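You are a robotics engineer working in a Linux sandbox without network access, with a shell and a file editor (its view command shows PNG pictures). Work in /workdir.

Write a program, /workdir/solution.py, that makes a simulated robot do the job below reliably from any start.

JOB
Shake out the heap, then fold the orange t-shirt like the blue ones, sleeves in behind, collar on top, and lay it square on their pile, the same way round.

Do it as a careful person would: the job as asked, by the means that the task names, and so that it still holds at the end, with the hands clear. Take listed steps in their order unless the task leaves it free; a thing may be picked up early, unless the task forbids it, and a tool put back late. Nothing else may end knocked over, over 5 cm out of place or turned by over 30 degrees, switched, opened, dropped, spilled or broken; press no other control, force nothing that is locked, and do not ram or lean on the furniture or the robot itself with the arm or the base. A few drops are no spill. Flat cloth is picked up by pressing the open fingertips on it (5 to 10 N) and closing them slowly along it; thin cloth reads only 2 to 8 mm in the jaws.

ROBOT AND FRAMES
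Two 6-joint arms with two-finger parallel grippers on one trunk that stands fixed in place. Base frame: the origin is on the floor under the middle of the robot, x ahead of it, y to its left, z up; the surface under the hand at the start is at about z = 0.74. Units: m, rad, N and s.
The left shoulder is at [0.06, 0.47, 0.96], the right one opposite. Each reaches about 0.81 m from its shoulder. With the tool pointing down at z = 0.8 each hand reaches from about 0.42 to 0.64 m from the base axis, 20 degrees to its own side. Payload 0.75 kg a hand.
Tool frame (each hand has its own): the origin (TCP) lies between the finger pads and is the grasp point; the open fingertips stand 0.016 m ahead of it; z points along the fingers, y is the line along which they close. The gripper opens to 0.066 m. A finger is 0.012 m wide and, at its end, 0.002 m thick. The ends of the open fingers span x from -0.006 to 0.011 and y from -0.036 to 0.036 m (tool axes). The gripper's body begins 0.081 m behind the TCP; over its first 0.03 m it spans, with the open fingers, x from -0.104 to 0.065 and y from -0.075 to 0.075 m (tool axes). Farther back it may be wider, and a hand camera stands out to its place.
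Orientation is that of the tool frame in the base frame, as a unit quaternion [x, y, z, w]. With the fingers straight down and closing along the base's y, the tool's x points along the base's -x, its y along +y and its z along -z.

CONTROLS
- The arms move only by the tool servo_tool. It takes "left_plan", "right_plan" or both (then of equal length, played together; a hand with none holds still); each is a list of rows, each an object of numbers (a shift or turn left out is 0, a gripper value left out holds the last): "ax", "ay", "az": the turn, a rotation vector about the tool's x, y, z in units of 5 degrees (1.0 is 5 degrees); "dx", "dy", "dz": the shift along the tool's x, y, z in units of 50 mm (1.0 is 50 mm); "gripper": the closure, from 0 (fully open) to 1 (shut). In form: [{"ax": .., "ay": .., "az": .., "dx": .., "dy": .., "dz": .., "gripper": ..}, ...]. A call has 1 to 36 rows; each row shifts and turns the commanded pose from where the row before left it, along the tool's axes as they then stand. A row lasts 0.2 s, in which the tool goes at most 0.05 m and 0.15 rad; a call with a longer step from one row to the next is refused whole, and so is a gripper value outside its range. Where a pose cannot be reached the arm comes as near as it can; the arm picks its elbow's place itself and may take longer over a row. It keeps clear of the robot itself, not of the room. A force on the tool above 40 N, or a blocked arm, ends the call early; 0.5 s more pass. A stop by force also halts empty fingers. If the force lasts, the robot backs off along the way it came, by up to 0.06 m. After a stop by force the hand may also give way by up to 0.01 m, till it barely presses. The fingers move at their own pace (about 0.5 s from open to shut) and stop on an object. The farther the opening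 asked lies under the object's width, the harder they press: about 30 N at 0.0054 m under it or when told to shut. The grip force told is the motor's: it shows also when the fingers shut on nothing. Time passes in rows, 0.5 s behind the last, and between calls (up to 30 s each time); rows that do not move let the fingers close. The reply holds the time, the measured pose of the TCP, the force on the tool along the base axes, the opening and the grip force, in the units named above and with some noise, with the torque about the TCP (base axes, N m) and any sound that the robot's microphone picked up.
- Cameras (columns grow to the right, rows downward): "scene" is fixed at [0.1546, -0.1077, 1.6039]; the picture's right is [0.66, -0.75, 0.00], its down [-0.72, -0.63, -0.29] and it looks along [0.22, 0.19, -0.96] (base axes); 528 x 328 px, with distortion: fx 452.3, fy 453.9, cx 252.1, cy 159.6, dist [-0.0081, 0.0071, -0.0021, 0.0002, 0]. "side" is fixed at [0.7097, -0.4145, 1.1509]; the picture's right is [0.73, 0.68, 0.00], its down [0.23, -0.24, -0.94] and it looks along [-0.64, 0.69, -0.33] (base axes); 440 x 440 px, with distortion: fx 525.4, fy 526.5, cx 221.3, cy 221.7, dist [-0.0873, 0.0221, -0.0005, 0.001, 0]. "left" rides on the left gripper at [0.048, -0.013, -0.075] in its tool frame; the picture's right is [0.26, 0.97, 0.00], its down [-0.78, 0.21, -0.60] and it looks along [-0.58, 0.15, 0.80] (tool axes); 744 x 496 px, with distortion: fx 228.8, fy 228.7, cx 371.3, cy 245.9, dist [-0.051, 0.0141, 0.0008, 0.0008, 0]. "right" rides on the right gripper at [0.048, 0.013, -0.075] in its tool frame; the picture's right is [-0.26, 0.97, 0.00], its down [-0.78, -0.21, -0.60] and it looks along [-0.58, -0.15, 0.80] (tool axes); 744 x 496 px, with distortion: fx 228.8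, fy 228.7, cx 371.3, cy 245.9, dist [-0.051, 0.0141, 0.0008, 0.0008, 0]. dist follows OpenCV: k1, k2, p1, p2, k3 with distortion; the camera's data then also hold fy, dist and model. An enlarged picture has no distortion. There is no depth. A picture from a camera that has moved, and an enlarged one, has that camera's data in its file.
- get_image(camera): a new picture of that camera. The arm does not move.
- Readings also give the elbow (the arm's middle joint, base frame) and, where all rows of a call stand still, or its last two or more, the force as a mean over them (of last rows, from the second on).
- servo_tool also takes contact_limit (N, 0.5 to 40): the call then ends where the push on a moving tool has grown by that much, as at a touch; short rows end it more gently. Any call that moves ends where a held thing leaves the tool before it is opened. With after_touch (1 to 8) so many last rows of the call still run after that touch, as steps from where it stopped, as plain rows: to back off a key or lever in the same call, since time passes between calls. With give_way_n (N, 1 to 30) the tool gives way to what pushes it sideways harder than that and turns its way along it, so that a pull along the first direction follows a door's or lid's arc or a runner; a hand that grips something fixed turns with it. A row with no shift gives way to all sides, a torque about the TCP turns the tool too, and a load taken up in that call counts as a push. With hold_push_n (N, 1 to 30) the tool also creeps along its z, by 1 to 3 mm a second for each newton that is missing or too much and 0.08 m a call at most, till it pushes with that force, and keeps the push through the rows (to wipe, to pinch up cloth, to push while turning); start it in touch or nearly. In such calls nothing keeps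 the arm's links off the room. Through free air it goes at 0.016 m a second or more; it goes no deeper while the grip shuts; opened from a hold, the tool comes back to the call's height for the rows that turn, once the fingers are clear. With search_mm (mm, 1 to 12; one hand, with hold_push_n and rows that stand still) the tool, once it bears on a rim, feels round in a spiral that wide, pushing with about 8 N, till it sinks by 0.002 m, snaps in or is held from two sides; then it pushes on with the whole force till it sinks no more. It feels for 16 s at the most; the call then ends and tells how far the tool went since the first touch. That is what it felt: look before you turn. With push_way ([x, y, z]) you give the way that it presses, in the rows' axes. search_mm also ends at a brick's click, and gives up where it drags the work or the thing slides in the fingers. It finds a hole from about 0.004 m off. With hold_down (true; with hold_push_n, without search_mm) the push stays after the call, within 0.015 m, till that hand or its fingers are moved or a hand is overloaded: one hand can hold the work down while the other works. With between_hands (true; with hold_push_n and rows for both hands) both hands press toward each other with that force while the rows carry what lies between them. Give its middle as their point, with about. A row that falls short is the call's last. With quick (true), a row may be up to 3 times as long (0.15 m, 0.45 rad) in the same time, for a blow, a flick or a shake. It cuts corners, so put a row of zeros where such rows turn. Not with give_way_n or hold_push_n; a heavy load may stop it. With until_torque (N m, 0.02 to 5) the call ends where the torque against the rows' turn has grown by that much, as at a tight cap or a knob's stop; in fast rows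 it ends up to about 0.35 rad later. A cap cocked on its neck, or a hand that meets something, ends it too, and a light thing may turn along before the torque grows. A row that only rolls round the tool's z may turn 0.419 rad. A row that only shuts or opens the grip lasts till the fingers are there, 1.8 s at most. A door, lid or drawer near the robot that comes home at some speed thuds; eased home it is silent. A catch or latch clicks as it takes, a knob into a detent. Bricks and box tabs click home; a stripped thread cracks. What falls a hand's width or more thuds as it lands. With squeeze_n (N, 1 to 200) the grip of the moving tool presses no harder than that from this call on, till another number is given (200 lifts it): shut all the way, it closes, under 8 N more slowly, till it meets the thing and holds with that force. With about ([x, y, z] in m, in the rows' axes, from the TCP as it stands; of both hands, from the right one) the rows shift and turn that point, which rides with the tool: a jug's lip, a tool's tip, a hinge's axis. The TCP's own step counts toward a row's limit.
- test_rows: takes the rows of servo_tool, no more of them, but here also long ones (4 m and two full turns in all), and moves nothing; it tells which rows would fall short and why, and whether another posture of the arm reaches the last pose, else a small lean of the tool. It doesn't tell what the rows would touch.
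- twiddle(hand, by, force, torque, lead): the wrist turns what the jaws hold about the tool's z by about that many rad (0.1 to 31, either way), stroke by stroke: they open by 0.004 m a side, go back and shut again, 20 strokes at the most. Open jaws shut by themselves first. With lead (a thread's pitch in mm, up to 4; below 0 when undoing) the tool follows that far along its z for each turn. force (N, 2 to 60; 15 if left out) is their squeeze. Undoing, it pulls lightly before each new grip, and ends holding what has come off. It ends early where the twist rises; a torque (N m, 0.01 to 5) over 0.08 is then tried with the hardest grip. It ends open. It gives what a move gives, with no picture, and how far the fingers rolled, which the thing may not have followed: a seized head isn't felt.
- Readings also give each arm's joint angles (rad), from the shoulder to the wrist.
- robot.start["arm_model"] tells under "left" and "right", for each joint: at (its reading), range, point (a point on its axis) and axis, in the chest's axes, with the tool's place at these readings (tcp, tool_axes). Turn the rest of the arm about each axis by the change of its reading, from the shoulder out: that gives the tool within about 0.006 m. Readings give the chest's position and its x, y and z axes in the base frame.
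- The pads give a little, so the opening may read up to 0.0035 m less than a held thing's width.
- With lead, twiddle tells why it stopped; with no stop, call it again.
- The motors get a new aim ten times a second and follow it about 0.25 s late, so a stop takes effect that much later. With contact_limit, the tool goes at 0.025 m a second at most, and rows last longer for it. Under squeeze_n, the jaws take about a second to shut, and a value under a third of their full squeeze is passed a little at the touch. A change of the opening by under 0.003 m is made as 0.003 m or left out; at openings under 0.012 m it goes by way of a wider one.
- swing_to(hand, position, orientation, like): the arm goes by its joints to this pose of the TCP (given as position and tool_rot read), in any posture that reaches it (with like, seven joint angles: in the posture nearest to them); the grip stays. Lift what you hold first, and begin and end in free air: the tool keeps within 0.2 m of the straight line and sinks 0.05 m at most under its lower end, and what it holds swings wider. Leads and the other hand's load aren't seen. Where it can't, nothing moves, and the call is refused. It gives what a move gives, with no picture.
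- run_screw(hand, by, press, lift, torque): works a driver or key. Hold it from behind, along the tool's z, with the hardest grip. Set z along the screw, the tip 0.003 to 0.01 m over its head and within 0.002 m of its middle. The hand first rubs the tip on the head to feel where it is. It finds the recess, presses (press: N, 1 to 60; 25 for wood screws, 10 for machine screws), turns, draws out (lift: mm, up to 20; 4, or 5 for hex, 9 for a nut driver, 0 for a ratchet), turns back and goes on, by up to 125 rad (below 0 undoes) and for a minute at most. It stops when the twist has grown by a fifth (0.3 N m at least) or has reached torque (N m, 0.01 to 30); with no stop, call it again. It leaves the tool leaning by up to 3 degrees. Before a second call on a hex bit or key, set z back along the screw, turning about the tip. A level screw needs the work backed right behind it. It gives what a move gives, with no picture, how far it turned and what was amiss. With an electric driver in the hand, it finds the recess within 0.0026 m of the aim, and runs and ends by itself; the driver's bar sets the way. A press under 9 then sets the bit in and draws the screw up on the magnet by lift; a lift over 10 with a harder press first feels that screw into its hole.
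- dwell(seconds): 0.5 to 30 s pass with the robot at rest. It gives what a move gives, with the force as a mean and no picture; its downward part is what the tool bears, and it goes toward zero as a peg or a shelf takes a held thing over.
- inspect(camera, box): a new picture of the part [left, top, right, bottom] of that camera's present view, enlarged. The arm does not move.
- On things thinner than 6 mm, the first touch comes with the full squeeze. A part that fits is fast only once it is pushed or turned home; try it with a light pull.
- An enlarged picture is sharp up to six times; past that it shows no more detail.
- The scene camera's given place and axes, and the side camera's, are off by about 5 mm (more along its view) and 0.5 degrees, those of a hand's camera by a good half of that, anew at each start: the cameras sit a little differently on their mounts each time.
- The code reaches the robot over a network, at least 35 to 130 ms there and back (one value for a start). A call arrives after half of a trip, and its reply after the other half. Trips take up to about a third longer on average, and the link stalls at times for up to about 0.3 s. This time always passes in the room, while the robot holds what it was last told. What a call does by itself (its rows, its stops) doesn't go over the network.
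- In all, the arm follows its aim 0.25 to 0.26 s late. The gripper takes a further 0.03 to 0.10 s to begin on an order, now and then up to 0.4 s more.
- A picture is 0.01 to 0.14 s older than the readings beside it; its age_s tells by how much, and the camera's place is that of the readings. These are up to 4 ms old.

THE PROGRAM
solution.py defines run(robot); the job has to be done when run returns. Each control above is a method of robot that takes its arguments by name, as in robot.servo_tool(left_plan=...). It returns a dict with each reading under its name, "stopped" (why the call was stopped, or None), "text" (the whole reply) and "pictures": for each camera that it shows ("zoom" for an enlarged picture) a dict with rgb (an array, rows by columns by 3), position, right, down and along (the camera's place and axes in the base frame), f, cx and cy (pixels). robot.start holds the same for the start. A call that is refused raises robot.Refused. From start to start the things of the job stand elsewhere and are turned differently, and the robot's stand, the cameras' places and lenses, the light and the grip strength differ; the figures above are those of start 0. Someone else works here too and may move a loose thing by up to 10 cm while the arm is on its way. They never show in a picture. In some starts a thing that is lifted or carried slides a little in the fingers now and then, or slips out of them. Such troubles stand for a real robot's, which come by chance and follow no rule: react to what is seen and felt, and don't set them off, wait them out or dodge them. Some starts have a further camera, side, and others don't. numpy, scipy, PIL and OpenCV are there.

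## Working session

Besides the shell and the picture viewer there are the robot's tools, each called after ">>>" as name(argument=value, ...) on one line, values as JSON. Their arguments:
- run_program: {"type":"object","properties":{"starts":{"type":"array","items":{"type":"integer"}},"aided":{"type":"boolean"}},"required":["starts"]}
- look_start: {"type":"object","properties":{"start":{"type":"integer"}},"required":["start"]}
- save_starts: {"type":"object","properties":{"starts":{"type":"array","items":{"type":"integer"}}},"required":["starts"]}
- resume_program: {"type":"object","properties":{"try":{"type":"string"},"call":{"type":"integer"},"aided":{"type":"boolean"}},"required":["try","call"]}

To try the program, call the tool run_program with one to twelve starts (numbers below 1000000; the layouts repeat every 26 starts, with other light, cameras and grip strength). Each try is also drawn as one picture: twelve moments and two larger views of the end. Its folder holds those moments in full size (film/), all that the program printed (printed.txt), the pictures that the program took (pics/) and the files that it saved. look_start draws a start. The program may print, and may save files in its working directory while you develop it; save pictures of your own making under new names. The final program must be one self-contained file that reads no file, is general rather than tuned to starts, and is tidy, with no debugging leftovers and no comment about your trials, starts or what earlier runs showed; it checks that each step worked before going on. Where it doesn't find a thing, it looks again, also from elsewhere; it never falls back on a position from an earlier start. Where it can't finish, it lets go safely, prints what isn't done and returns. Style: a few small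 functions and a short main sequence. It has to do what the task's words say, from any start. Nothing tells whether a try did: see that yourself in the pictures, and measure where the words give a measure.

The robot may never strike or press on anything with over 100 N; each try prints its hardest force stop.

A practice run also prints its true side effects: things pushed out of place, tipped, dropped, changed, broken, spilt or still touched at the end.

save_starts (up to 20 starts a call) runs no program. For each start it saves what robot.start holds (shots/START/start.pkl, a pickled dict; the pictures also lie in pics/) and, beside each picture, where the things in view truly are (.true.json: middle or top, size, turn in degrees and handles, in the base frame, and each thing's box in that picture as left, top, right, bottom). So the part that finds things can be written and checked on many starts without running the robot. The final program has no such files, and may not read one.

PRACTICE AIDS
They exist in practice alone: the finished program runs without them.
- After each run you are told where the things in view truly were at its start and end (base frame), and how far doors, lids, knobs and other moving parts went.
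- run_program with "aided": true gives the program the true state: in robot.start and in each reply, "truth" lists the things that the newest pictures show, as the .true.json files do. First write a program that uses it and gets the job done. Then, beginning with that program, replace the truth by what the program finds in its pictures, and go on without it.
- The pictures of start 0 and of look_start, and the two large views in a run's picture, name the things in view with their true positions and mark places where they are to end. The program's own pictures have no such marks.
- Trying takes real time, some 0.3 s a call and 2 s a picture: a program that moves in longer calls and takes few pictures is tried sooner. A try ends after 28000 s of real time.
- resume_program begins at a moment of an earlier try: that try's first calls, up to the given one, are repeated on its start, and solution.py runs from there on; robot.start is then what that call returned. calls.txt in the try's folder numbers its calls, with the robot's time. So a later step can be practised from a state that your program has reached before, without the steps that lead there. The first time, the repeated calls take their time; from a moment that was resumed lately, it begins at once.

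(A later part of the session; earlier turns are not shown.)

>>> run_program(starts=[27,28,29,30,31,32,33,34,35,36,37,38])

```text
start 27: the program ran to its end; ended at 258 s after 188 calls; force stops 0; side effects: none; picture: runs/049_start27/film.png
truly, at the start (base frame, m): orange t-shirt middle [0.393, 0.084, 0.774], its own corners (two of the hem, then the upper outer ends) [[0.323, 0.085, 0.742], [0.38, 0.084, 0.741], [0.42, -0.01, 0.741], [0.334, 0.167, 0.745]], the middle of its top edge [0.485, 0.077, 0.742], 21% lying open; folded blue t-shirt middle [0.468, -0.458, 0.779], turned -91.0 degrees; folded blue t-shirt middle [0.478, -0.456, 0.758], turned -93.0 degrees; pile board middle [0.473, -0.454, 0.744], turned -92.0 degrees
truly, at the end (base frame, m): orange t-shirt middle [0.443, -0.441, 0.806], its own corners (two of the hem, then the upper outer ends) [[0.545, -0.37, 0.794], [0.512, -0.442, 0.793], [0.48, -0.467, 0.828], [0.392, -0.442, 0.8]], the middle of its top edge [0.537, -0.443, 0.806], 24% lying open; folded blue t-shirt middle [0.469, -0.482, 0.779], turned -88.0 degrees; folded blue t-shirt middle [0.478, -0.457, 0.758], turned -93.0 degrees; pile board middle [0.473, -0.454, 0.744], turned -92.0 degrees

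start 28: the program ran to its end; ended at 152 s after 101 calls; force stops 0; side effects: none; picture: runs/049_start28/film.png
truly, at the start (base frame, m): orange t-shirt middle [0.333, -0.143, 0.774], its own corners (two of the hem, then the upper outer ends) [[0.263, -0.142, 0.742], [0.32, -0.143, 0.741], [0.36, -0.237, 0.741], [0.274, -0.061, 0.745]], the middle of its top edge [0.425, -0.149, 0.742], 21% lying open; folded blue t-shirt middle [0.415, -0.613, 0.779], turned -89.0 degrees
truly, at the end (base frame, m): orange t-shirt middle [0.41, -0.003, 0.746], its own corners (two of the hem, then the upper outer ends) [[0.575, -0.189, 0.743], [0.346, -0.209, 0.747], [0.286, 0.111, 0.755], [0.611, 0.095, 0.741]], the middle of its top edge [0.38, 0.18, 0.744], 84% lying open; folded blue t-shirt middle [0.425, -0.609, 0.758], turned -91.0 degrees; folded blue t-shirt middle [0.415, -0.613, 0.779], turned -89.0 degrees; pile board middle [0.42, -0.608, 0.744], turned -90.0 degrees

start 29: the program ran to its end; ended at 186 s after 123 calls; force stops 0; side effects: try tee is still touched; picture: runs/049_start29/film.png
truly, at the start (base frame, m): orange t-shirt middle [0.34, 0.111, 0.774], its own corners (two of the hem, then the upper outer ends) [[0.271, 0.116, 0.742], [0.327, 0.111, 0.741], [0.36, 0.015, 0.741], [0.287, 0.197, 0.745]], the middle of its top edge [0.431, 0.098, 0.742], 21% lying open
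truly, at the end (base frame, m): orange t-shirt middle [0.323, 0.027, 0.747], its own corners (two of the hem, then the upper outer ends) [[0.258, -0.208, 0.781], [0.412, -0.029, 0.741], [0.195, 0.26, 0.748], [0.532, -0.053, 0.746]], the middle of its top edge [0.41, 0.173, 0.742], 65% lying open; folded blue t-shirt middle [0.413, -0.408, 0.779], turned -89.0 degrees; folded blue t-shirt middle [0.423, -0.404, 0.758], turned -91.0 degrees; pile board middle [0.418, -0.403, 0.744], turned -90.0 degrees

start 30: the program ran to its end; ended at 171 s after 106 calls; force stops 0; side effects: none; picture: runs/049_start30/film.png
truly, at the start (base frame, m): orange t-shirt middle [0.39, -0.004, 0.774], its own corners (two of the hem, then the upper outer ends) [[0.321, -0.012, 0.742], [0.377, -0.006, 0.741], [0.429, -0.094, 0.741], [0.321, 0.07, 0.745]], the middle of its top edge [0.482, 0.001, 0.742], 21% lying open; folded blue t-shirt middle [0.463, -0.46, 0.779], turned -88.0 degrees; folded blue t-shirt middle [0.473, -0.455, 0.758], turned -91.0 degrees
truly, at the end (base frame, m): orange t-shirt middle [0.385, -0.042, 0.747], its own corners (two of the hem, then the upper outer ends) [[0.365, -0.223, 0.742], [0.444, -0.11, 0.743], [0.624, 0.052, 0.741], [0.276, 0.082, 0.754]], the middle of its top edge [0.379, 0.137, 0.742], 67% lying open; folded blue t-shirt middle [0.463, -0.46, 0.779], turned -88.0 degrees; folded blue t-shirt middle [0.473, -0.455, 0.758], turned -91.0 degrees; pile board middle [0.468, -0.455, 0.744], turned -90.0 degrees

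start 31: the program ran to its end; ended at 165 s after 112 calls; force stops 2, the hardest at 40 N; side effects: none; picture: runs/049_start31/film.png
truly, at the start (base frame, m): orange t-shirt middle [0.333, 0.059, 0.774], its own corners (two of the hem, then the upper outer ends) [[0.265, 0.07, 0.742], [0.32, 0.061, 0.741], [0.345, -0.038, 0.741], [0.288, 0.15, 0.745]], the middle of its top edge [0.423, 0.038, 0.742], 21% lying open; folded blue t-shirt middle [0.414, -0.415, 0.779], turned -89.0 degrees; folded blue t-shirt middle [0.424, -0.412, 0.758], turned -92.0 degrees; pile board middle [0.419, -0.411, 0.744], turned -90.0 degrees
truly, at the end (base frame, m): orange t-shirt middle [0.434, -0.056, 0.749], its own corners (two of the hem, then the upper outer ends) [[0.648, 0.016, 0.757], [0.651, -0.088, 0.747], [0.306, -0.022, 0.747], [0.373, -0.101, 0.753]], the middle of its top edge [0.246, -0.038, 0.75], 46% lying open; folded blue t-shirt middle [0.414, -0.415, 0.779], turned -89.0 degrees; folded blue t-shirt middle [0.424, -0.412, 0.758], turned -92.0 degrees; pile board middle [0.419, -0.411, 0.744], turned -90.0 degrees

start 32: the program ran to its end; ended at 199 s after 151 calls; force stops 0; side effects: none; picture: runs/049_start32/film.png
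truly, at the start (base frame, m): orange t-shirt middle [0.389, -0.019, 0.774], its own corners (two of the hem, then the upper outer ends) [[0.321, -0.008, 0.742], [0.376, -0.018, 0.741], [0.402, -0.116, 0.741], [0.344, 0.072, 0.745]], the middle of its top edge [0.479, -0.039, 0.742], 21% lying open
truly, at the end (base frame, m): orange t-shirt middle [0.428, -0.056, 0.75], its own corners (two of the hem, then the upper outer ends) [[0.648, 0.01, 0.756], [0.632, -0.086, 0.752], [0.317, -0.027, 0.75], [0.398, -0.112, 0.755]], the middle of its top edge [0.235, -0.024, 0.739], 44% lying open; folded blue t-shirt middle [0.463, -0.458, 0.779], turned -89.0 degrees; folded blue t-shirt middle [0.473, -0.454, 0.758], turned -91.0 degrees; pile board middle [0.468, -0.453, 0.744], turned -90.0 degrees

start 33: the program ran to its end; ended at 131 s after 124 calls; force stops 0; side effects: try tee on the floor; picture: runs/049_start33/film.png
truly, at the start (base frame, m): orange t-shirt middle [0.436, -0.065, 0.774], its own corners (two of the hem, then the upper outer ends) [[0.367, -0.055, 0.742], [0.423, -0.064, 0.741], [0.451, -0.162, 0.741], [0.388, 0.025, 0.745]], the middle of its top edge [0.526, -0.083, 0.742], 21% lying open; folded blue t-shirt middle [0.504, -0.515, 0.779], turned -91.0 degrees; folded blue t-shirt middle [0.514, -0.513, 0.758], turned -94.0 degrees; pile board middle [0.509, -0.51, 0.744], turned -92.0 degrees
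truly, at the end (base frame, m): orange t-shirt middle [0.234, -0.233, 0.023], its own corners (two of the hem, then the upper outer ends) [[0.234, -0.319, 0.011], [0.086, -0.323, 0.015], [0.222, -0.169, 0.012], [0.198, -0.173, 0.001]], the middle of its top edge [0.352, -0.232, 0.002], 26% lying open

start 34: the program ran to its end; ended at 161 s after 109 calls; force stops 0; side effects: none; picture: runs/049_start34/film.png
truly, at the start (base frame, m): orange t-shirt middle [0.325, -0.16, 0.774], its own corners (two of the hem, then the upper outer ends) [[0.257, -0.17, 0.742], [0.312, -0.163, 0.741], [0.367, -0.248, 0.741], [0.254, -0.088, 0.745]], the middle of its top edge [0.417, -0.152, 0.742], 21% lying open; folded blue t-shirt middle [0.413, -0.608, 0.779], turned -89.0 degrees; folded blue t-shirt middle [0.423, -0.604, 0.758], turned -91.0 degrees; pile board middle [0.418, -0.603, 0.744], turned -90.0 degrees
truly, at the end (base frame, m): orange t-shirt middle [0.421, -0.011, 0.746], its own corners (two of the hem, then the upper outer ends) [[0.589, -0.19, 0.742], [0.363, -0.23, 0.748], [0.261, 0.106, 0.75], [0.589, 0.06, 0.746]], the middle of its top edge [0.396, 0.171, 0.75], 82% lying open; folded blue t-shirt middle [0.423, -0.604, 0.758], turned -91.0 degrees; folded blue t-shirt middle [0.413, -0.608, 0.779], turned -89.0 degrees; pile board middle [0.418, -0.603, 0.744], turned -90.0 degrees

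start 35: the program ran to its end; ended at 201 s after 146 calls; force stops 0; side effects: none; picture: runs/049_start35/film.png
truly, at the start (base frame, m): orange t-shirt middle [0.379, 0.093, 0.774], its own corners (two of the hem, then the upper outer ends) [[0.31, 0.099, 0.742], [0.366, 0.093, 0.741], [0.397, -0.004, 0.741], [0.328, 0.18, 0.745]], the middle of its top edge [0.47, 0.078, 0.742], 21% lying open; folded blue t-shirt middle [0.463, -0.457, 0.779], turned -89.0 degrees; folded blue t-shirt middle [0.473, -0.453, 0.758], turned -91.0 degrees; pile board middle [0.468, -0.452, 0.744], turned -90.0 degrees
truly, at the end (base frame, m): orange t-shirt middle [0.443, -0.461, 0.804], its own corners (two of the hem, then the upper outer ends) [[0.538, -0.352, 0.777], [0.527, -0.483, 0.796], [0.473, -0.452, 0.797], [0.415, -0.471, 0.802]], the middle of its top edge [0.547, -0.424, 0.797], 27% lying open; folded blue t-shirt middle [0.463, -0.465, 0.779], turned -87.0 degrees; folded blue t-shirt middle [0.473, -0.455, 0.758], turned -91.0 degrees; pile board middle [0.468, -0.452, 0.744], turned -90.0 degrees

start 36: the program ran to its end; ended at 165 s after 118 calls; force stops 0; side effects: none; picture: runs/049_start36/film.png
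truly, at the start (base frame, m): orange t-shirt middle [0.335, 0.108, 0.774], its own corners (two of the hem, then the upper outer ends) [[0.267, 0.12, 0.742], [0.322, 0.11, 0.741], [0.346, 0.011, 0.741], [0.291, 0.199, 0.745]], the middle of its top edge [0.425, 0.086, 0.742], 21% lying open; folded blue t-shirt middle [0.413, -0.408, 0.779], turned -89.0 degrees; folded blue t-shirt middle [0.423, -0.404, 0.758], turned -91.0 degrees; pile board middle [0.418, -0.403, 0.744], turned -90.0 degrees
truly, at the end (base frame, m): orange t-shirt middle [0.383, -0.082, 0.748], its own corners (two of the hem, then the upper outer ends) [[0.393, -0.301, 0.759], [0.379, -0.225, 0.765], [0.264, 0.093, 0.764], [0.605, -0.067, 0.747]], the middle of its top edge [0.408, 0.106, 0.746], 66% lying open; folded blue t-shirt middle [0.413, -0.408, 0.779], turned -89.0 degrees; folded blue t-shirt middle [0.423, -0.404, 0.758], turned -91.0 degrees; pile board middle [0.418, -0.403, 0.744], turned -90.0 degrees

start 37: the program ran to its end; ended at 208 s after 159 calls; force stops 1, the hardest at 40 N; side effects: none; picture: runs/049_start37/film.png
truly, at the start (base frame, m): orange t-shirt middle [0.326, 0.001, 0.774], its own corners (two of the hem, then the upper outer ends) [[0.256, 0.001, 0.742], [0.313, 0.001, 0.741], [0.354, -0.092, 0.741], [0.265, 0.083, 0.745]], the middle of its top edge [0.418, -0.004, 0.742], 21% lying open; folded blue t-shirt middle [0.413, -0.558, 0.779], turned -89.0 degrees; folded blue t-shirt middle [0.423, -0.553, 0.758], turned -91.0 degrees; pile board middle [0.418, -0.553, 0.744], turned -90.0 degrees
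truly, at the end (base frame, m): orange t-shirt middle [0.39, -0.557, 0.806], its own corners (two of the hem, then the upper outer ends) [[0.478, -0.49, 0.804], [0.47, -0.572, 0.798], [0.382, -0.583, 0.802], [0.345, -0.54, 0.799]], the middle of its top edge [0.498, -0.536, 0.797], 27% lying open; folded blue t-shirt middle [0.414, -0.564, 0.779], turned -87.0 degrees; folded blue t-shirt middle [0.423, -0.555, 0.758], turned -91.0 degrees; pile board middle [0.418, -0.553, 0.744], turned -90.0 degrees

start 38: the program ran to its end; ended at 144 s after 99 calls; force stops 0; side effects: none; picture: runs/049_start38/film.png
truly, at the start (base frame, m): orange t-shirt middle [0.347, -0.173, 0.774], its own corners (two of the hem, then the upper outer ends) [[0.277, -0.174, 0.742], [0.334, -0.174, 0.741], [0.375, -0.267, 0.741], [0.287, -0.092, 0.745]], the middle of its top edge [0.439, -0.179, 0.742], 21% lying open; folded blue t-shirt middle [0.419, -0.616, 0.779], turned -89.0 degrees; folded blue t-shirt middle [0.429, -0.612, 0.758], turned -92.0 degrees; pile board middle [0.425, -0.611, 0.744], turned -90.0 degrees
truly, at the end (base frame, m): orange t-shirt middle [0.412, 0.004, 0.747], its own corners (two of the hem, then the upper outer ends) [[0.575, -0.174, 0.742], [0.352, -0.208, 0.744], [0.298, 0.118, 0.754], [0.573, 0.082, 0.743]], the middle of its top edge [0.372, 0.172, 0.742], 80% lying open; folded blue t-shirt middle [0.429, -0.612, 0.758], turned -92.0 degrees; folded blue t-shirt middle [0.419, -0.616, 0.779], turned -89.0 degrees; pile board middle [0.425, -0.611, 0.744], turned -90.0 degrees
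```

```bash
cd /workdir; ls; ls runs | tail -20; wc -l src/* dev/*; cat brief charts show e z zoom mk
```

```text
__pycache__
brief
charts
dev
e
m_scene.png
mk
old
pics
runs
shots
show
solution.py
src
start0
t.png
t1.png
z
zoom
041_start0
042_start0
043_start0
044_start0
045_start0
046_start0
047_start0
048_start0
049_start27
049_start28
049_start29
049_start30
049_start31
049_start32
049_start33
049_start34
049_start35
049_start36
049_start37
049_start38
   233 src/a_motion.py
   282 src/b_sight.py
   203 src/c_hands.py
   102 src/d_open.py
   115 src/e_fold.py
    84 src/f_stack.py
    15 dev/c1.py
    10 dev/draw.py
    41 dev/e1.py
     8 dev/e10.py
    10 dev/e11.py
    20 dev/e12.py
    12 dev/e13.py
    20 dev/e14.py
    22 dev/e15.py
     7 dev/e16.py
    24 dev/e2.py
    49 dev/e3.py
     7 dev/e4.py
     7 dev/e5.py
    14 dev/e6.py
     9 dev/e7.py
    10 dev/e8.py
    14 dev/e9.py
    63 dev/hooks.py
    89 dev/lib0.py
    43 dev/lib1.py
    70 dev/lib2.py
    29 dev/lib3.py
    16 dev/lib4.py
    43 dev/lib5.py
    14 dev/lib6.py
    18 dev/m1.py
    16 dev/m2.py
    13 dev/m3.py
    28 dev/m4.py
    21 dev/m5.py
    13 dev/m6.py
    44 dev/n0.py
    53 dev/n1.py
     8 dev/n10.py
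    40 dev/n2.py
    34 dev/n3.py
    55 dev/n4.py
    58 dev/n5.py
    14 dev/n6.py
     8 dev/n7.py
    22 dev/n8.py
    10 dev/n9.py
     8 dev/off.py
    13 dev/p1.py
     3 dev/p2.py
     3 dev/p3.py
     8 dev/p4.py
    44 dev/pile_off.py
    18 dev/rect.py
    19 dev/see.py
     9 dev/sheet.py
    29 dev/topv.py
  2294 total
#!/bin/bash
date; for d in $(ls -d /workdir/runs/$1_*); do echo "== $d"; grep -v '^[0-9]* \[[^!]*$' $d/log.txt | sed -E 's/ F=\[[^]]*\]//g' | cut -c1-${2:-150}; done
#!/usr/bin/env python3
# charts RUN [maxcols] [H] : one row of charts per start
import sys,glob,cv2,numpy as np,os
run=sys.argv[1]; n=int(sys.argv[2]) if len(sys.argv)>2 else 8; H=int(sys.argv[3]) if len(sys.argv)>3 else 190; rows=[]
for d in sorted(glob.glob(f'/workdir/runs/{run}_*'),key=lambda d:int(d.split('start')[-1])):
    ims=[]
    for f in sorted(glob.glob(d+'/chart_*.png'))[-n:]:
        im=cv2.imread(f); im=cv2.resize(im,(int(im.shape[1]*H/im.shape[0]),H),interpolation=cv2.INTER_AREA); cv2.putText(im,d.split('start')[-1]+' '+f[-7:-4],(2,12),0,.45,(0,255,255)); ims.append(im)
    if ims: rows.append(np.hstack(ims))
W=max(r.shape[1] for r in rows)
cv2.imwrite('/workdir/t.png',np.vstack([np.pad(r,((0,0),(0,W-r.shape[1]),(0,0))) for r in rows]))
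#!/bin/bash
# show N : log and last N pictures of the newest run
cd /workdir; date; D=$(ls -d runs/* | tail -1); echo $D $(tail -1 $D/calls.txt); grep -v "'name'" $D/log.txt | sed -E 's/ F=\[[^]]*\]//g; s/ real=[0-9]+//' | cut -c1-200
python3 dev/sheet.py ${2:-3} ${3:-400} $(ls $D/pics/*.png | tail -$1)
#!/bin/bash
cd /workdir; date; D=$(ls -d runs/* | tail -1); echo $D; grep -E 'shut|carry|END|TROUBLE|BOARD' $D/log.txt | sed -E 's/ F=\[[^]]*\]//g' | cut -c1-150; python3 dev/sheet.py 3 450 $(ls $D/top*.png) $(ls $D/pics/*.png | tail -1)
#!/bin/bash
# z N [cols] [size]: log and zoomed last N pictures of the newest run
cd /workdir; ./show 1; ./zoom ${3:-450} ${2:-4} $(ls $(ls -d runs/* | tail -1)/pics/*.png | tail -$1)
#!/usr/bin/env python3
# zoom files... : crop round the orange cloth, enlarge
import sys,cv2,numpy as np
S=int(sys.argv[1]); cols=int(sys.argv[2]); ims=[]
for f in sys.argv[3:]:
    im=cv2.imread(f); b,g,r=[im[...,i].astype(int)+4 for i in range(3)]
    m=((r>1.38*g)&(g>1.25*b)&(r>70)).astype('u1'); m=cv2.morphologyEx(m,cv2.MORPH_CLOSE,np.ones((9,9)))
    n,l,st,_=cv2.connectedComponentsWithStats(m)
    if n<2: x,y,w,h=0,0,im.shape[1],im.shape[0]
    else: x,y,w,h=st[1+st[1:,4].argmax(),:4]
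    s=max(w,h)*0.62+6; c=(x+w/2,y+h/2); k=S/2/s
    o=cv2.warpAffine(im,np.array([[k,0,S/2-k*c[0]],[0,k,S/2-k*c[1]]]),(S,S),flags=cv2.INTER_CUBIC)
    cv2.putText(o,f.split('start')[-1].split('/')[0]+' '+f.split('/')[-1][:-4],(2,14),0,.5,(0,255,255)); ims.append(o)
while len(ims)%cols: ims.append(np.zeros_like(ims[0]))
cv2.imwrite('/workdir/t.png',np.vstack([np.hstack(ims[i:i+cols]) for i in range(0,len(ims),cols)]))
#!/bin/bash
cd /workdir; cat src/[a-y]_*.py dev/draw.py dev/hooks.py "$@" > solution.py; python3 -m py_compile solution.py; date
```

```bash
cd /workdir; cat src/a_motion.py src/b_sight.py
```

```text
"""Shake out a heaped t-shirt, fold it like the ones on the pile and lay it on them."""
import copy
from collections import namedtuple

import cv2
import numpy as np
from scipy.ndimage import map_coordinates
from scipy.optimize import least_squares
from scipy.spatial.transform import Rotation

HANDS = ("left", "right")
SIDE = {"left": 1, "right": -1}
OTHER = {"left": "right", "right": "left"}
X, Y, Z = np.eye(3)
TABLE = 0.74                 # height of the table top
BEAM = 0.175                 # front of the beam that carries the arms
UPPER_ARM, FOREARM, HAND = 0.306, 0.300, 0.200
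TIPS = 0.016                 # fingertips ahead of the tool point
HALF_JAW = 0.034             # half of the full opening
EMPTY = 0.0007               # shut jaws that read less hold nothing


class Trouble(Exception):
    """A step did not work, but may if it is tried again."""


class Untidy(Trouble):
    """The shirt does not lie as a step needs it."""


def expect(fact, complaint, *_):
    if not fact:
        raise Untidy(complaint)


# ---------------------------------------------------------------- geometry

def unit(v):
    return np.asarray(v, float) / np.linalg.norm(v)


def at(xy, height=0.0):
    """The point at this height over the table."""
    return np.array([xy[0], xy[1], TABLE + height])


def flat(v):
    return np.array([v[0], v[1], 0.0])


def heading(v):
    return np.arctan2(v[1], v[0])


def toward(angle):
    return np.array([np.cos(angle), np.sin(angle)])


def leftward(v):
    return np.array([-v[1], v[0]])


def leaning(way, angle):
    """The turn that swings downward fingers by this angle toward a level direction."""
    return Rotation.from_rotvec(angle * np.cross(unit(flat(way)), Z))


def yawing(angle):
    return Rotation.from_euler("z", angle)


def down(yaw):
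    """Fingers straight down, closing along the heading yaw + 90 degrees."""
    return yawing(yaw) * Rotation.from_quat([0, 1, 0, 0])


def shoulder(hand):
    return np.array([0.06, 0.47 * SIDE[hand], 0.96])


def arm_angles(hand, place, turn):
    """Room left to the arm's limits (m), the forearm's frame and the three wrist angles."""
    wrist = place - HAND * turn.apply(Z) - shoulder(hand)
    span = np.linalg.norm(wrist)
    slope = np.arctan2(np.hypot(*wrist[:2]), wrist[2])
    bend = [np.arccos(np.clip((a * a + span * span - b * b) / (2 * a * span), -1, 1))
            for a, b in ((UPPER_ARM, FOREARM), (FOREARM, UPPER_ARM))]
    forearm = Rotation.from_euler("ZY", [heading(wrist), slope + bend[1]])
    m = (forearm.inv() * turn).as_matrix()
    roll, pitch, twist = np.arctan2(m[1, 2], m[0, 2]), np.arccos(m[2, 2]), np.arctan2(m[2, 1], -m[2, 0])
    room = min(0.6 - span, 0.2 * (1.419 - slope + bend[0]), 0.2 * (2.199 - pitch), 0.2 * (3.0 - abs(twist)))
    return room, forearm, (roll, pitch, twist)


def room(hand, place, turn):
    return arm_angles(hand, place, turn)[0]


def within_reach(hand, place, turn):
    """This orientation, with the fingers swung away from the shoulder as far as the reach asks."""
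    line = unit(place - shoulder(hand))
    longest = leaning(line, -0.26).apply(line)
    swing = Rotation.align_vectors([longest], [turn.apply(Z)])[0].as_rotvec()
    for share in np.linspace(0, 1, 51):
        swung = Rotation.from_rotvec(share * swing) * turn
        if room(hand, place, swung) > 0.006:
            return swung
    raise Trouble(f"the {hand} hand cannot reach {np.round(place, 2)}")


def pinching(hand, xy, across, most_turn=80, least_lean=0):
    """Orientation with both fingertips level at xy, closing as nearly along `across` as the arm can.

    Returns it with its awkwardness (rad), or (None, inf).
    """
    outward = heading(at(xy) - shoulder(hand))
    yaw = (heading(across) - outward) % np.pi - np.pi / 2 + outward
    choices = sorted((abs(lean) + 1.3 * abs(more), lean, more)
                     for lean in range(least_lean, 55, 3) for more in range(-most_turn, most_turn + 1, 10))
    for cost, lean, more in choices:
        way = yaw + np.radians(more)
        turn = leaning(toward(way), np.radians(lean)) * down(way)
        if all(room(hand, at(xy) - back * turn.apply(Z), turn) > 0.010 for back in (0.008, 0.07)):
            return turn, np.radians(cost)
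    return None, np.inf


def pressing(hand, points, angles):
    """Orientations with level fingertips along a way, which turn by these angles and lean as little as they can."""
    outward = heading(at(points[-1]) - shoulder(hand))
    for lean in np.radians(range(24, 48, 3)):
        for more in np.radians([30, 15, 45, 0, 60, -15, -30]):
            turns = [leaning(toward(yaw), lean) * down(yaw) for yaw in outward - SIDE[hand] * more + angles - angles[-1]]
            if all(room(hand, tips_at(point, 0, turn).place, turn) > 0.008 for point, turn in zip(points, turns)):
                return turns
    raise Trouble(f"the {hand} hand cannot slide the shirt there")


# ---------------------------------------------------------------- moving

Aim = namedtuple("Aim", "place turn grip", defaults=(None, None, None))


def tips_at(xy, height, turn):
    """The pose that has the fingertips at this height over a point."""
    return Aim(at(xy, height) - TIPS * turn.apply(Z), turn)


def between(first, last, share):
    """The pose at this share of the way between two poses."""
    swing = (first.turn.inv() * last.turn).as_rotvec()
    return Aim(first.place + share * (last.place - first.place),
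               first.turn * Rotation.from_rotvec(share * swing), last.grip)


def halfway(hand, first, last):
    """The pose midway between two, on the way round that the wrist's twist allows."""
    middle = between(first, last, 0.5)
    before, twist, after = (arm_angles(hand, pose.place, pose.turn)[2][2] for pose in (first, middle, last))
    wound = abs(after - before) > 2 and abs(twist - (before + after) / 2) > 2
    return middle._replace(turn=middle.turn * yawing(np.pi)) if wound else middle


class Arms:
    """Both arms: keeps track of the commanded poses and turns ways into rows."""

    def __init__(self, robot):
        self.robot = robot
        self.readings = robot.start
        self.aim = {hand: self.pose(hand) for hand in HANDS}

    def pose(self, hand):
        return Aim(np.array(self.readings[hand + "_position"]), Rotation.from_quat(self.readings[hand + "_tool_rot"]))

    def tips(self, hand):
        """Where the fingertips are."""
        pose = self.pose(hand)
        return pose.place + TIPS * pose.turn.apply(Z)

    def holds(self, hand):
        return EMPTY < self.readings[hand + "_opening"] < 0.02

    def gap(self):
        return np.linalg.norm(self.pose("left").place - self.pose("right").place)

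    def move(self, *legs, step=0.045, quick=False):
        """Go through legs, each a dict of hand: Aim; what an Aim leaves out stays."""
        swing = 0.42 if quick else 0.14
        hands = [hand for hand in HANDS if any(hand in leg for leg in legs)]
        wanted = {hand: self.aim[hand] for hand in hands}
        poses = [wanted]
        for leg in legs:
            goal = {}
            for hand in hands:
                place, turn, grip = leg.get(hand, Aim())
                goal[hand] = Aim(wanted[hand].place if place is None else np.array(place, float),
                                 wanted[hand].turn if turn is None else turn, grip)
            far = any((wanted[hand].turn.inv() * goal[hand].turn).magnitude() > 1 for hand in hands)
            stages = [wanted, *[{hand: halfway(hand, wanted[hand], goal[hand]) for hand in hands}] * far, goal]
            for pose in sum((self.split(*ends, step, swing) for ends in zip(stages, stages[1:])), []):
                pose = {hand: aim._replace(turn=within_reach(hand, aim.place, aim.turn)) for hand, aim in pose.items()}
                poses += self.split(poses[-1], pose, step * 1.05, swing * 1.05)
            wanted = goal
        for first in range(0, len(poses) - 1, 36):
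            self.play(poses[first:first + 37], quick)

    @staticmethod
    def split(first, last, step, swing):
        need = max(max(np.linalg.norm(last[hand].place - first[hand].place) / step,
                       (first[hand].turn.inv() * last[hand].turn).magnitude() / swing) for hand in first)
        count = max(1, int(np.ceil(need - 1e-6)))
        return [{hand: between(first[hand], last[hand], (i + 1) / count) for hand in first} for i in range(count)]

    def play(self, poses, quick):
        plans = {hand + "_plan": [] for hand in poses[0]}
        for before, after in zip(poses, poses[1:]):
            for hand, aim in after.items():
                back = before[hand].turn.inv()
                values = [*back.apply(aim.place - before[hand].place) / 0.05,
                          *(back * aim.turn).as_rotvec(degrees=True) / 5]
                row = dict(zip(("dx", "dy", "dz", "ax", "ay", "az"), map(float, values)))
                if aim.grip is not None:
                    row["gripper"] = float(aim.grip)
                plans[hand + "_plan"].append(row)
        try:
            self.readings = self.robot.servo_tool(**plans, quick=quick)
        except self.robot.Refused as refusal:
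            raise Trouble(f"a move was refused: {refusal}") from None
        why = self.readings["stopped"] or next((key for key in self.readings if "out of reach" in key), None)
        for hand, aim in poses[-1].items():
            self.aim[hand] = self.pose(hand) if why else aim._replace(grip=None)
        if why:
            raise Trouble(why)


# ---------------------------------------------------------------- seeing

UNKNOWN, GREEN, WOOD, ORANGE, BLUE, WHITE = range(6)
HUES = np.array([[0.03, 0.04], [-0.16, 0.14], [0.23, 0.34], [0.46, 0.50], [-0.25, -0.36]], "f4")  # ln R/G, ln G/B
CELL = 0.0025
CORNER = np.array([0.10, -0.90])
GRID = CORNER + CELL * np.stack(np.mgrid[:380, :640], -1)

# Half of the flat shirt's outline (across from its middle, along from its hem), from the hem to the neck.
HALF_OUTLINE = np.array([[0, 0], [0.152, 0], [0.158, 0.245], [0.192, 0.238], [0.245, 0.322],
                         [0.14, 0.380], [0.053, 0.425], [0.03, 0.413], [0, 0.410]])
PARTS = ("hem", "side", "underarm", "cuff", "sleeve", "shoulder", "neck", "neck")
LENGTH = 0.425


def morph(mask, how, size):
    kernel = cv2.getStructuringElement(cv2.MORPH_ELLIPSE, (size, size))
    return cv2.morphologyEx(mask.astype("u1"), how, kernel) > 0


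def biggest(mask):
    """The largest blob of a mask, with its holes filled."""
    blob = np.zeros(mask.shape, "u1")
    contours = cv2.findContours(mask.astype("u1"), cv2.RETR_EXTERNAL, cv2.CHAIN_APPROX_NONE)[0]
    if contours:
        cv2.drawContours(blob, [max(contours, key=cv2.contourArea)], 0, 1, -1)
    return blob > 0


def rim(inside, outside, reach=5):
    """The border cells of one mask that lie next to another."""
    return inside & ~morph(inside, cv2.MORPH_ERODE, 3) & morph(outside, cv2.MORPH_DILATE, reach)


def sample(field, xy):
    """A field over the table's grid, read at points."""
    cells = ((np.asarray(xy) - CORNER) / CELL).reshape(-1, 2).T
    return map_coordinates(field.astype("f4"), cells, order=1, mode="nearest").reshape(np.shape(xy)[:-1])


def colours(rgb):
    """A label for each pixel, from its hue after balancing on the table's green."""
    smooth = cv2.GaussianBlur(rgb.astype("f4"), (0, 0), 0.8) + 4
    hue, light = np.log(smooth[..., :2] / smooth[..., 1:]), smooth.max(-1)
    green = (hue[..., 0] - 0.8 * hue[..., 1] < -0.15) & (hue[..., 1] > -0.05) & (light > 60)
    if green.mean() > 0.02:
        hue += HUES[GREEN] - np.median(hue[green], axis=0)
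    labels = ((hue[..., None, :] - HUES) ** 2).sum(-1).argmin(-1).astype("u1")
    blend = morph(labels == ORANGE, cv2.MORPH_DILATE, 5) & ~morph(labels == WOOD, cv2.MORPH_OPEN, 5)
    labels[blend & (hue[..., 0] > 0.2)] = ORANGE
    labels[light < 45] = UNKNOWN
    if green.any():
        labels[(labels == UNKNOWN) & (light > 0.9 * np.median(light[green]))] = WHITE
    return labels


class View:
    """One picture, labelled, with the geometry of its camera."""

    def __init__(self, picture):
        self.labels = colours(picture["rgb"])
        self.place = np.array(picture["position"])
        self.axes = np.array([picture["right"], picture["down"], picture["along"]])
        self.lens = np.array([[picture["f"], 0, picture["cx"]],
                              [0, picture.get("fy", picture["f"]), picture["cy"]], [0, 0, 1]])
        self.distortion = np.array(picture.get("dist", [0] * 5), float)

    def rays(self, mask, most=400):
        """Directions of up to so many of a mask's pixels."""
        pixels = np.argwhere(mask)[:, ::-1].astype(float)
        if not len(pixels):
            return np.zeros((0, 3))
        pixels = pixels[::1 + len(pixels) // most, None]
        seen = cv2.undistortPoints(pixels, self.lens, self.distortion)[:, 0]
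        rays = np.c_[seen, np.ones(len(seen))] @ self.axes
        return rays[rays[:, 2] < -0.3 * np.linalg.norm(rays, axis=1)]

    def land(self, rays, height):
        """Where rays meet the level at this height over the table."""
        return (self.place + rays * ((TABLE + height - self.place[2]) / rays[:, 2:]))[:, :2]

    def read(self, xy, height):
        """The labels seen at points of the level at this height."""
        seen = (np.concatenate([xy, np.full(xy.shape[:-1] + (1,), TABLE + height)], -1) - self.place) @ self.axes.T
        slant = seen[..., :2] / np.maximum(seen[..., 2:], 1e-3)
        square = np.minimum((slant ** 2).sum(-1, keepdims=True), 9)
        k1, k2 = self.distortion[:2]
        pixels = (slant * (1 + k1 * square + k2 * square ** 2) * self.lens.diagonal()[:2] + self.lens[:2, 2])
        pixels = np.clip(pixels, -9, 9999).astype("f4")
        return cv2.remap(self.labels, pixels[..., 0], pixels[..., 1], cv2.INTER_NEAREST)

    def turned(self, turn):
        """The same picture from a camera turned by this rotation vector."""
        view = copy.copy(self)
        view.axes = Rotation.from_rotvec(turn).apply(self.axes)
        return view


class Chart:
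    """The table from above, pieced together from views; earlier views count first."""

    def __init__(self, views, height=0.004):
        self.labels = np.zeros(GRID.shape[:2], "u1")
        for view in views:
            fresh = view.read(GRID, height)
            vacant = morph(np.isin(self.labels, (UNKNOWN, WHITE)), cv2.MORPH_OPEN, 7) & (fresh != UNKNOWN)
            self.labels[vacant] = fresh[vacant]
        self.table = self.labels == GREEN
        self.cloth = biggest(morph(morph(self.labels == ORANGE, cv2.MORPH_OPEN, 3), cv2.MORPH_CLOSE, 3)) & ~self.table
        self.outline = GRID[rim(self.cloth, self.table, 7)]
        outside = cv2.distanceTransform((~self.cloth).astype("u1"), cv2.DIST_L2, 5)
        inside = cv2.distanceTransform(self.cloth.astype("u1"), cv2.DIST_L2, 5)
        self.distance = CELL * np.where(self.cloth, 0.5 - inside, outside - 0.5)

    def area(self):
        return self.cloth.sum() * CELL ** 2

    def blind_side(self):
        """0 if the cloth's outline is seen all round, else 1 or -1 as more of it is missed on the left or right."""
        blind = GRID[rim(self.cloth, morph(np.isin(self.labels, (UNKNOWN, WHITE)) & ~self.cloth, cv2.MORPH_OPEN, 9))]
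        return 0 if len(blind) < 5 else 1 if blind[:, 1].mean() > 0 else -1

    def near_edge(self):
        """Where the table begins in front of the robot."""
        ahead = morph(self.table | self.cloth, cv2.MORPH_OPEN, 9) & (np.abs(GRID[..., 1]) < 0.25)
        return np.median(GRID[ahead.argmax(0), 0, 0][ahead.any(0)])

    def shows_print(self):
        inner = self.distance < -0.01
        return (inner & np.isin(self.labels, (BLUE, WHITE))).sum() * CELL ** 2 > 6e-4

    def tip(self, way, near=None):
        """The point of the cloth's outline that lies farthest in this direction, of all or of those near a point."""
        outline = self.outline if near is None else self.outline[np.linalg.norm(self.outline - near, axis=1) < 0.06]
        if len(outline) < 10:
            raise Trouble("the shirt is not where it should be")
        score = outline @ unit(way)
        best = outline[score > score.max() - 0.004]
        return best[np.argmin(np.linalg.norm(best - best.mean(0), axis=1))]

    def edge(self, point, way, span=0.08):
        """Where the cloth ends on the line from a point in this direction."""
        line = point + np.arange(-span, span, 0.001)[:, None] * way
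        covered = np.nonzero(sample(self.distance, line) < 0)[0]
        if not len(covered):
            raise Trouble("the shirt is not where it should be")
        return line[covered[-1]]


def register(view, chart, guess):
    """The turn of a hand camera that lays the cloth's outline in its view onto a chart's."""
    rays = view.rays(rim(biggest(view.labels == ORANGE), view.labels == GREEN, 7))
    blind = morph(np.isin(chart.labels, (UNKNOWN, WHITE)) & ~chart.cloth, cv2.MORPH_OPEN, 7)
    blind = morph(blind, cv2.MORPH_DILATE, 9)
    turn = guess
    for scale in (0.015, 0.005, 0.003):
        shared = rays[sample(blind, view.land(Rotation.from_rotvec(turn).apply(rays), 0.004)) < 0.1] if len(rays) else rays
        if len(shared) < 40:
            break

        def misfit(trial):
            spots = view.land(Rotation.from_rotvec(trial).apply(shared), 0.004)
            return np.r_[(sample(chart.distance, spots) + 0.001) / scale, (trial - guess) / 0.03]
        turn = least_squares(misfit, turn, loss="cauchy", x_scale=0.01, jac=slopes(misfit)).x
    return turn


def slopes(function, step=1e-3):
    """A Jacobian by differences that are wide enough for gridded fields."""
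    return lambda x: np.stack([(function(x + d) - function(x - d)) / (2 * step) for d in step * np.eye(len(x))], 1)


def pattern():
    """Points along the flat shirt's outline, their outward normals and their parts' names."""
    points, normals, names = [], [], []
    for first, last, name in zip(HALF_OUTLINE, HALF_OUTLINE[1:], PARTS):
        count = int(np.linalg.norm(last - first) / 0.006)
        for mirror in ([1, 1], [-1, 1]):
            points += [(first + (last - first) * (i + 0.5) / count) * mirror for i in range(count)]
            normals += [-leftward(unit(last - first)) * mirror] * count
            names += [name] * count
    return np.array(points), np.array(normals), np.array(names)


class Frame:
    """A place and a direction on the table; local points are (to the right, along)."""

    def __init__(self, origin, angle):
        self.origin, self.angle = np.array(origin), angle
        self.along = toward(angle)
        self.across = -leftward(self.along)

    def way(self, local):
        return np.asarray(local) @ np.array([self.across, self.along])

    def point(self, local):
        return self.origin + self.way(local)

    def local(self, xy):
        return (xy - self.origin) @ np.array([self.across, self.along]).T


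class Box(Frame):
    """The smallest rectangle round some points, with its length running nearly along a given direction."""

    def __init__(self, points, angle):
        if len(points) < 20:
            raise Trouble("nothing is seen to measure")
        middle, _, turn = cv2.minAreaRect(points.astype("f4"))
        super().__init__(middle, angle + (np.radians(turn) - angle + np.pi / 4) % (np.pi / 2) - np.pi / 4)
        self.width, self.length = np.ptp(self.local(points), axis=0) + CELL
        self.fill = len(points) * CELL ** 2 / (self.width * self.length)


class Shirt(Frame):
    """Where the flat shirt's pattern lies on the table."""
    POINTS, NORMALS, NAMES = pattern()

    @classmethod
    def parts(cls, *names, side=0):
        """A mask of the pattern's points: these parts on both sides, or on the right (1) or left (-1) one."""
        return np.isin(cls.NAMES, names) & (cls.POINTS[:, 0] * side >= 0)

    def match(self, chart, chosen, slack=0.012):
        """The share of the chosen outline along which the cloth really ends."""
        points, out = self.point(self.POINTS[chosen]), slack * self.way(self.NORMALS[chosen])
        return np.mean((sample(chart.distance, points - out) < 0) & (sample(chart.distance, points + out) > 0))

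    def refined(self, chart, chosen):
        def misfit(trial):
            return sample(chart.distance, Shirt(trial[:2], trial[2]).point(self.POINTS[chosen])) / 0.003
        found = least_squares(misfit, [*self.origin, self.angle], loss="cauchy", x_scale=0.01, jac=slopes(misfit)).x
        return Shirt(found[:2], found[2])

    @classmethod
    def find(cls, chart, chosen, angles=range(0, 360, 4)):
        """The place where the chosen outline fits the cloth's best."""
        middle = cls.POINTS[chosen].mean(0)
        sign = cv2.resize(np.clip(-chart.distance / 0.01, -1, 1).astype("f4"), None, fx=0.5, fy=0.5)
        best = (-np.inf, None)
        for angle in np.radians(angles):
            trial, kernel = cls([0, 0], angle), np.zeros((141, 141), "f4")
            for depth in (-0.01, 0.01):
                cells = np.round(trial.way(cls.POINTS[chosen] + depth * cls.NORMALS[chosen] - middle) / (2 * CELL))
                np.add.at(kernel, tuple(cells.astype(int).T + 70), -np.sign(depth))
            score = cv2.filter2D(sign, -1, kernel, borderType=cv2.BORDER_REPLICATE)
            row, column = np.unravel_index(score.argmax(), score.shape)
            if score.max() > best[0]:
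                best = (score.max(), cls(GRID[2 * row, 2 * column] - trial.way(middle), angle))
        return best[1].refined(chart, chosen)


def board_rays(view):
    """Rays to the outline of the board under the pile."""
    blue = biggest(view.labels == BLUE)
    blob = biggest(morph(np.isin(view.labels, (WOOD, BLUE, ORANGE)), cv2.MORPH_CLOSE, 5) & morph(blue, cv2.MORPH_DILATE, 81))
    bare = morph(view.labels == WOOD, cv2.MORPH_DILATE, 3) & ~morph(view.labels == BLUE, cv2.MORPH_DILATE, 5)
    return view.rays(rim(blob, view.labels == GREEN) & bare)


def true_views(hand, views, poses):
    """Views of the pile's board, corrected for the errors of the wrist's joints so that they show one rectangle."""
    rays = [board_rays(view) for view in views]
    if min(map(len, rays)) < 60:
        raise Trouble("the pile's board is not in sight")
    axes = []
    for pose in poses:
        forearm, tool = arm_angles(hand, pose.place, pose.turn)[1].apply(Z), pose.turn.apply(Z)
        axes.append(np.array([forearm, tool, unit(np.cross(forearm, tool))]))

    def misfit(trial):
        spots = np.vstack([view.land(Rotation.from_rotvec(trial[5:] @ joints).apply(seen), 0.006)
                           for view, seen, joints in zip(views, rays, axes)])
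        outside = (np.abs(Frame(trial[:2], trial[2]).local(spots)) - trial[3:5]).max(1)
        return np.r_[outside / 0.002, trial[5:] / [0.02, 0.02, 0.003]]
    board = Box(views[0].land(rays[0], 0.006), 0)
    found = [*board.origin, board.angle, board.width / 2, board.length / 2, 0, 0, 0]
    for loss, scale in (("soft_l1", 3), ("cauchy", 1)):
        found = least_squares(misfit, found, loss=loss, f_scale=scale, x_scale=0.01).x
    return [view.turned(found[5:] @ joints) for view, joints in zip(views, axes)], Frame(found[:2], found[2])
```

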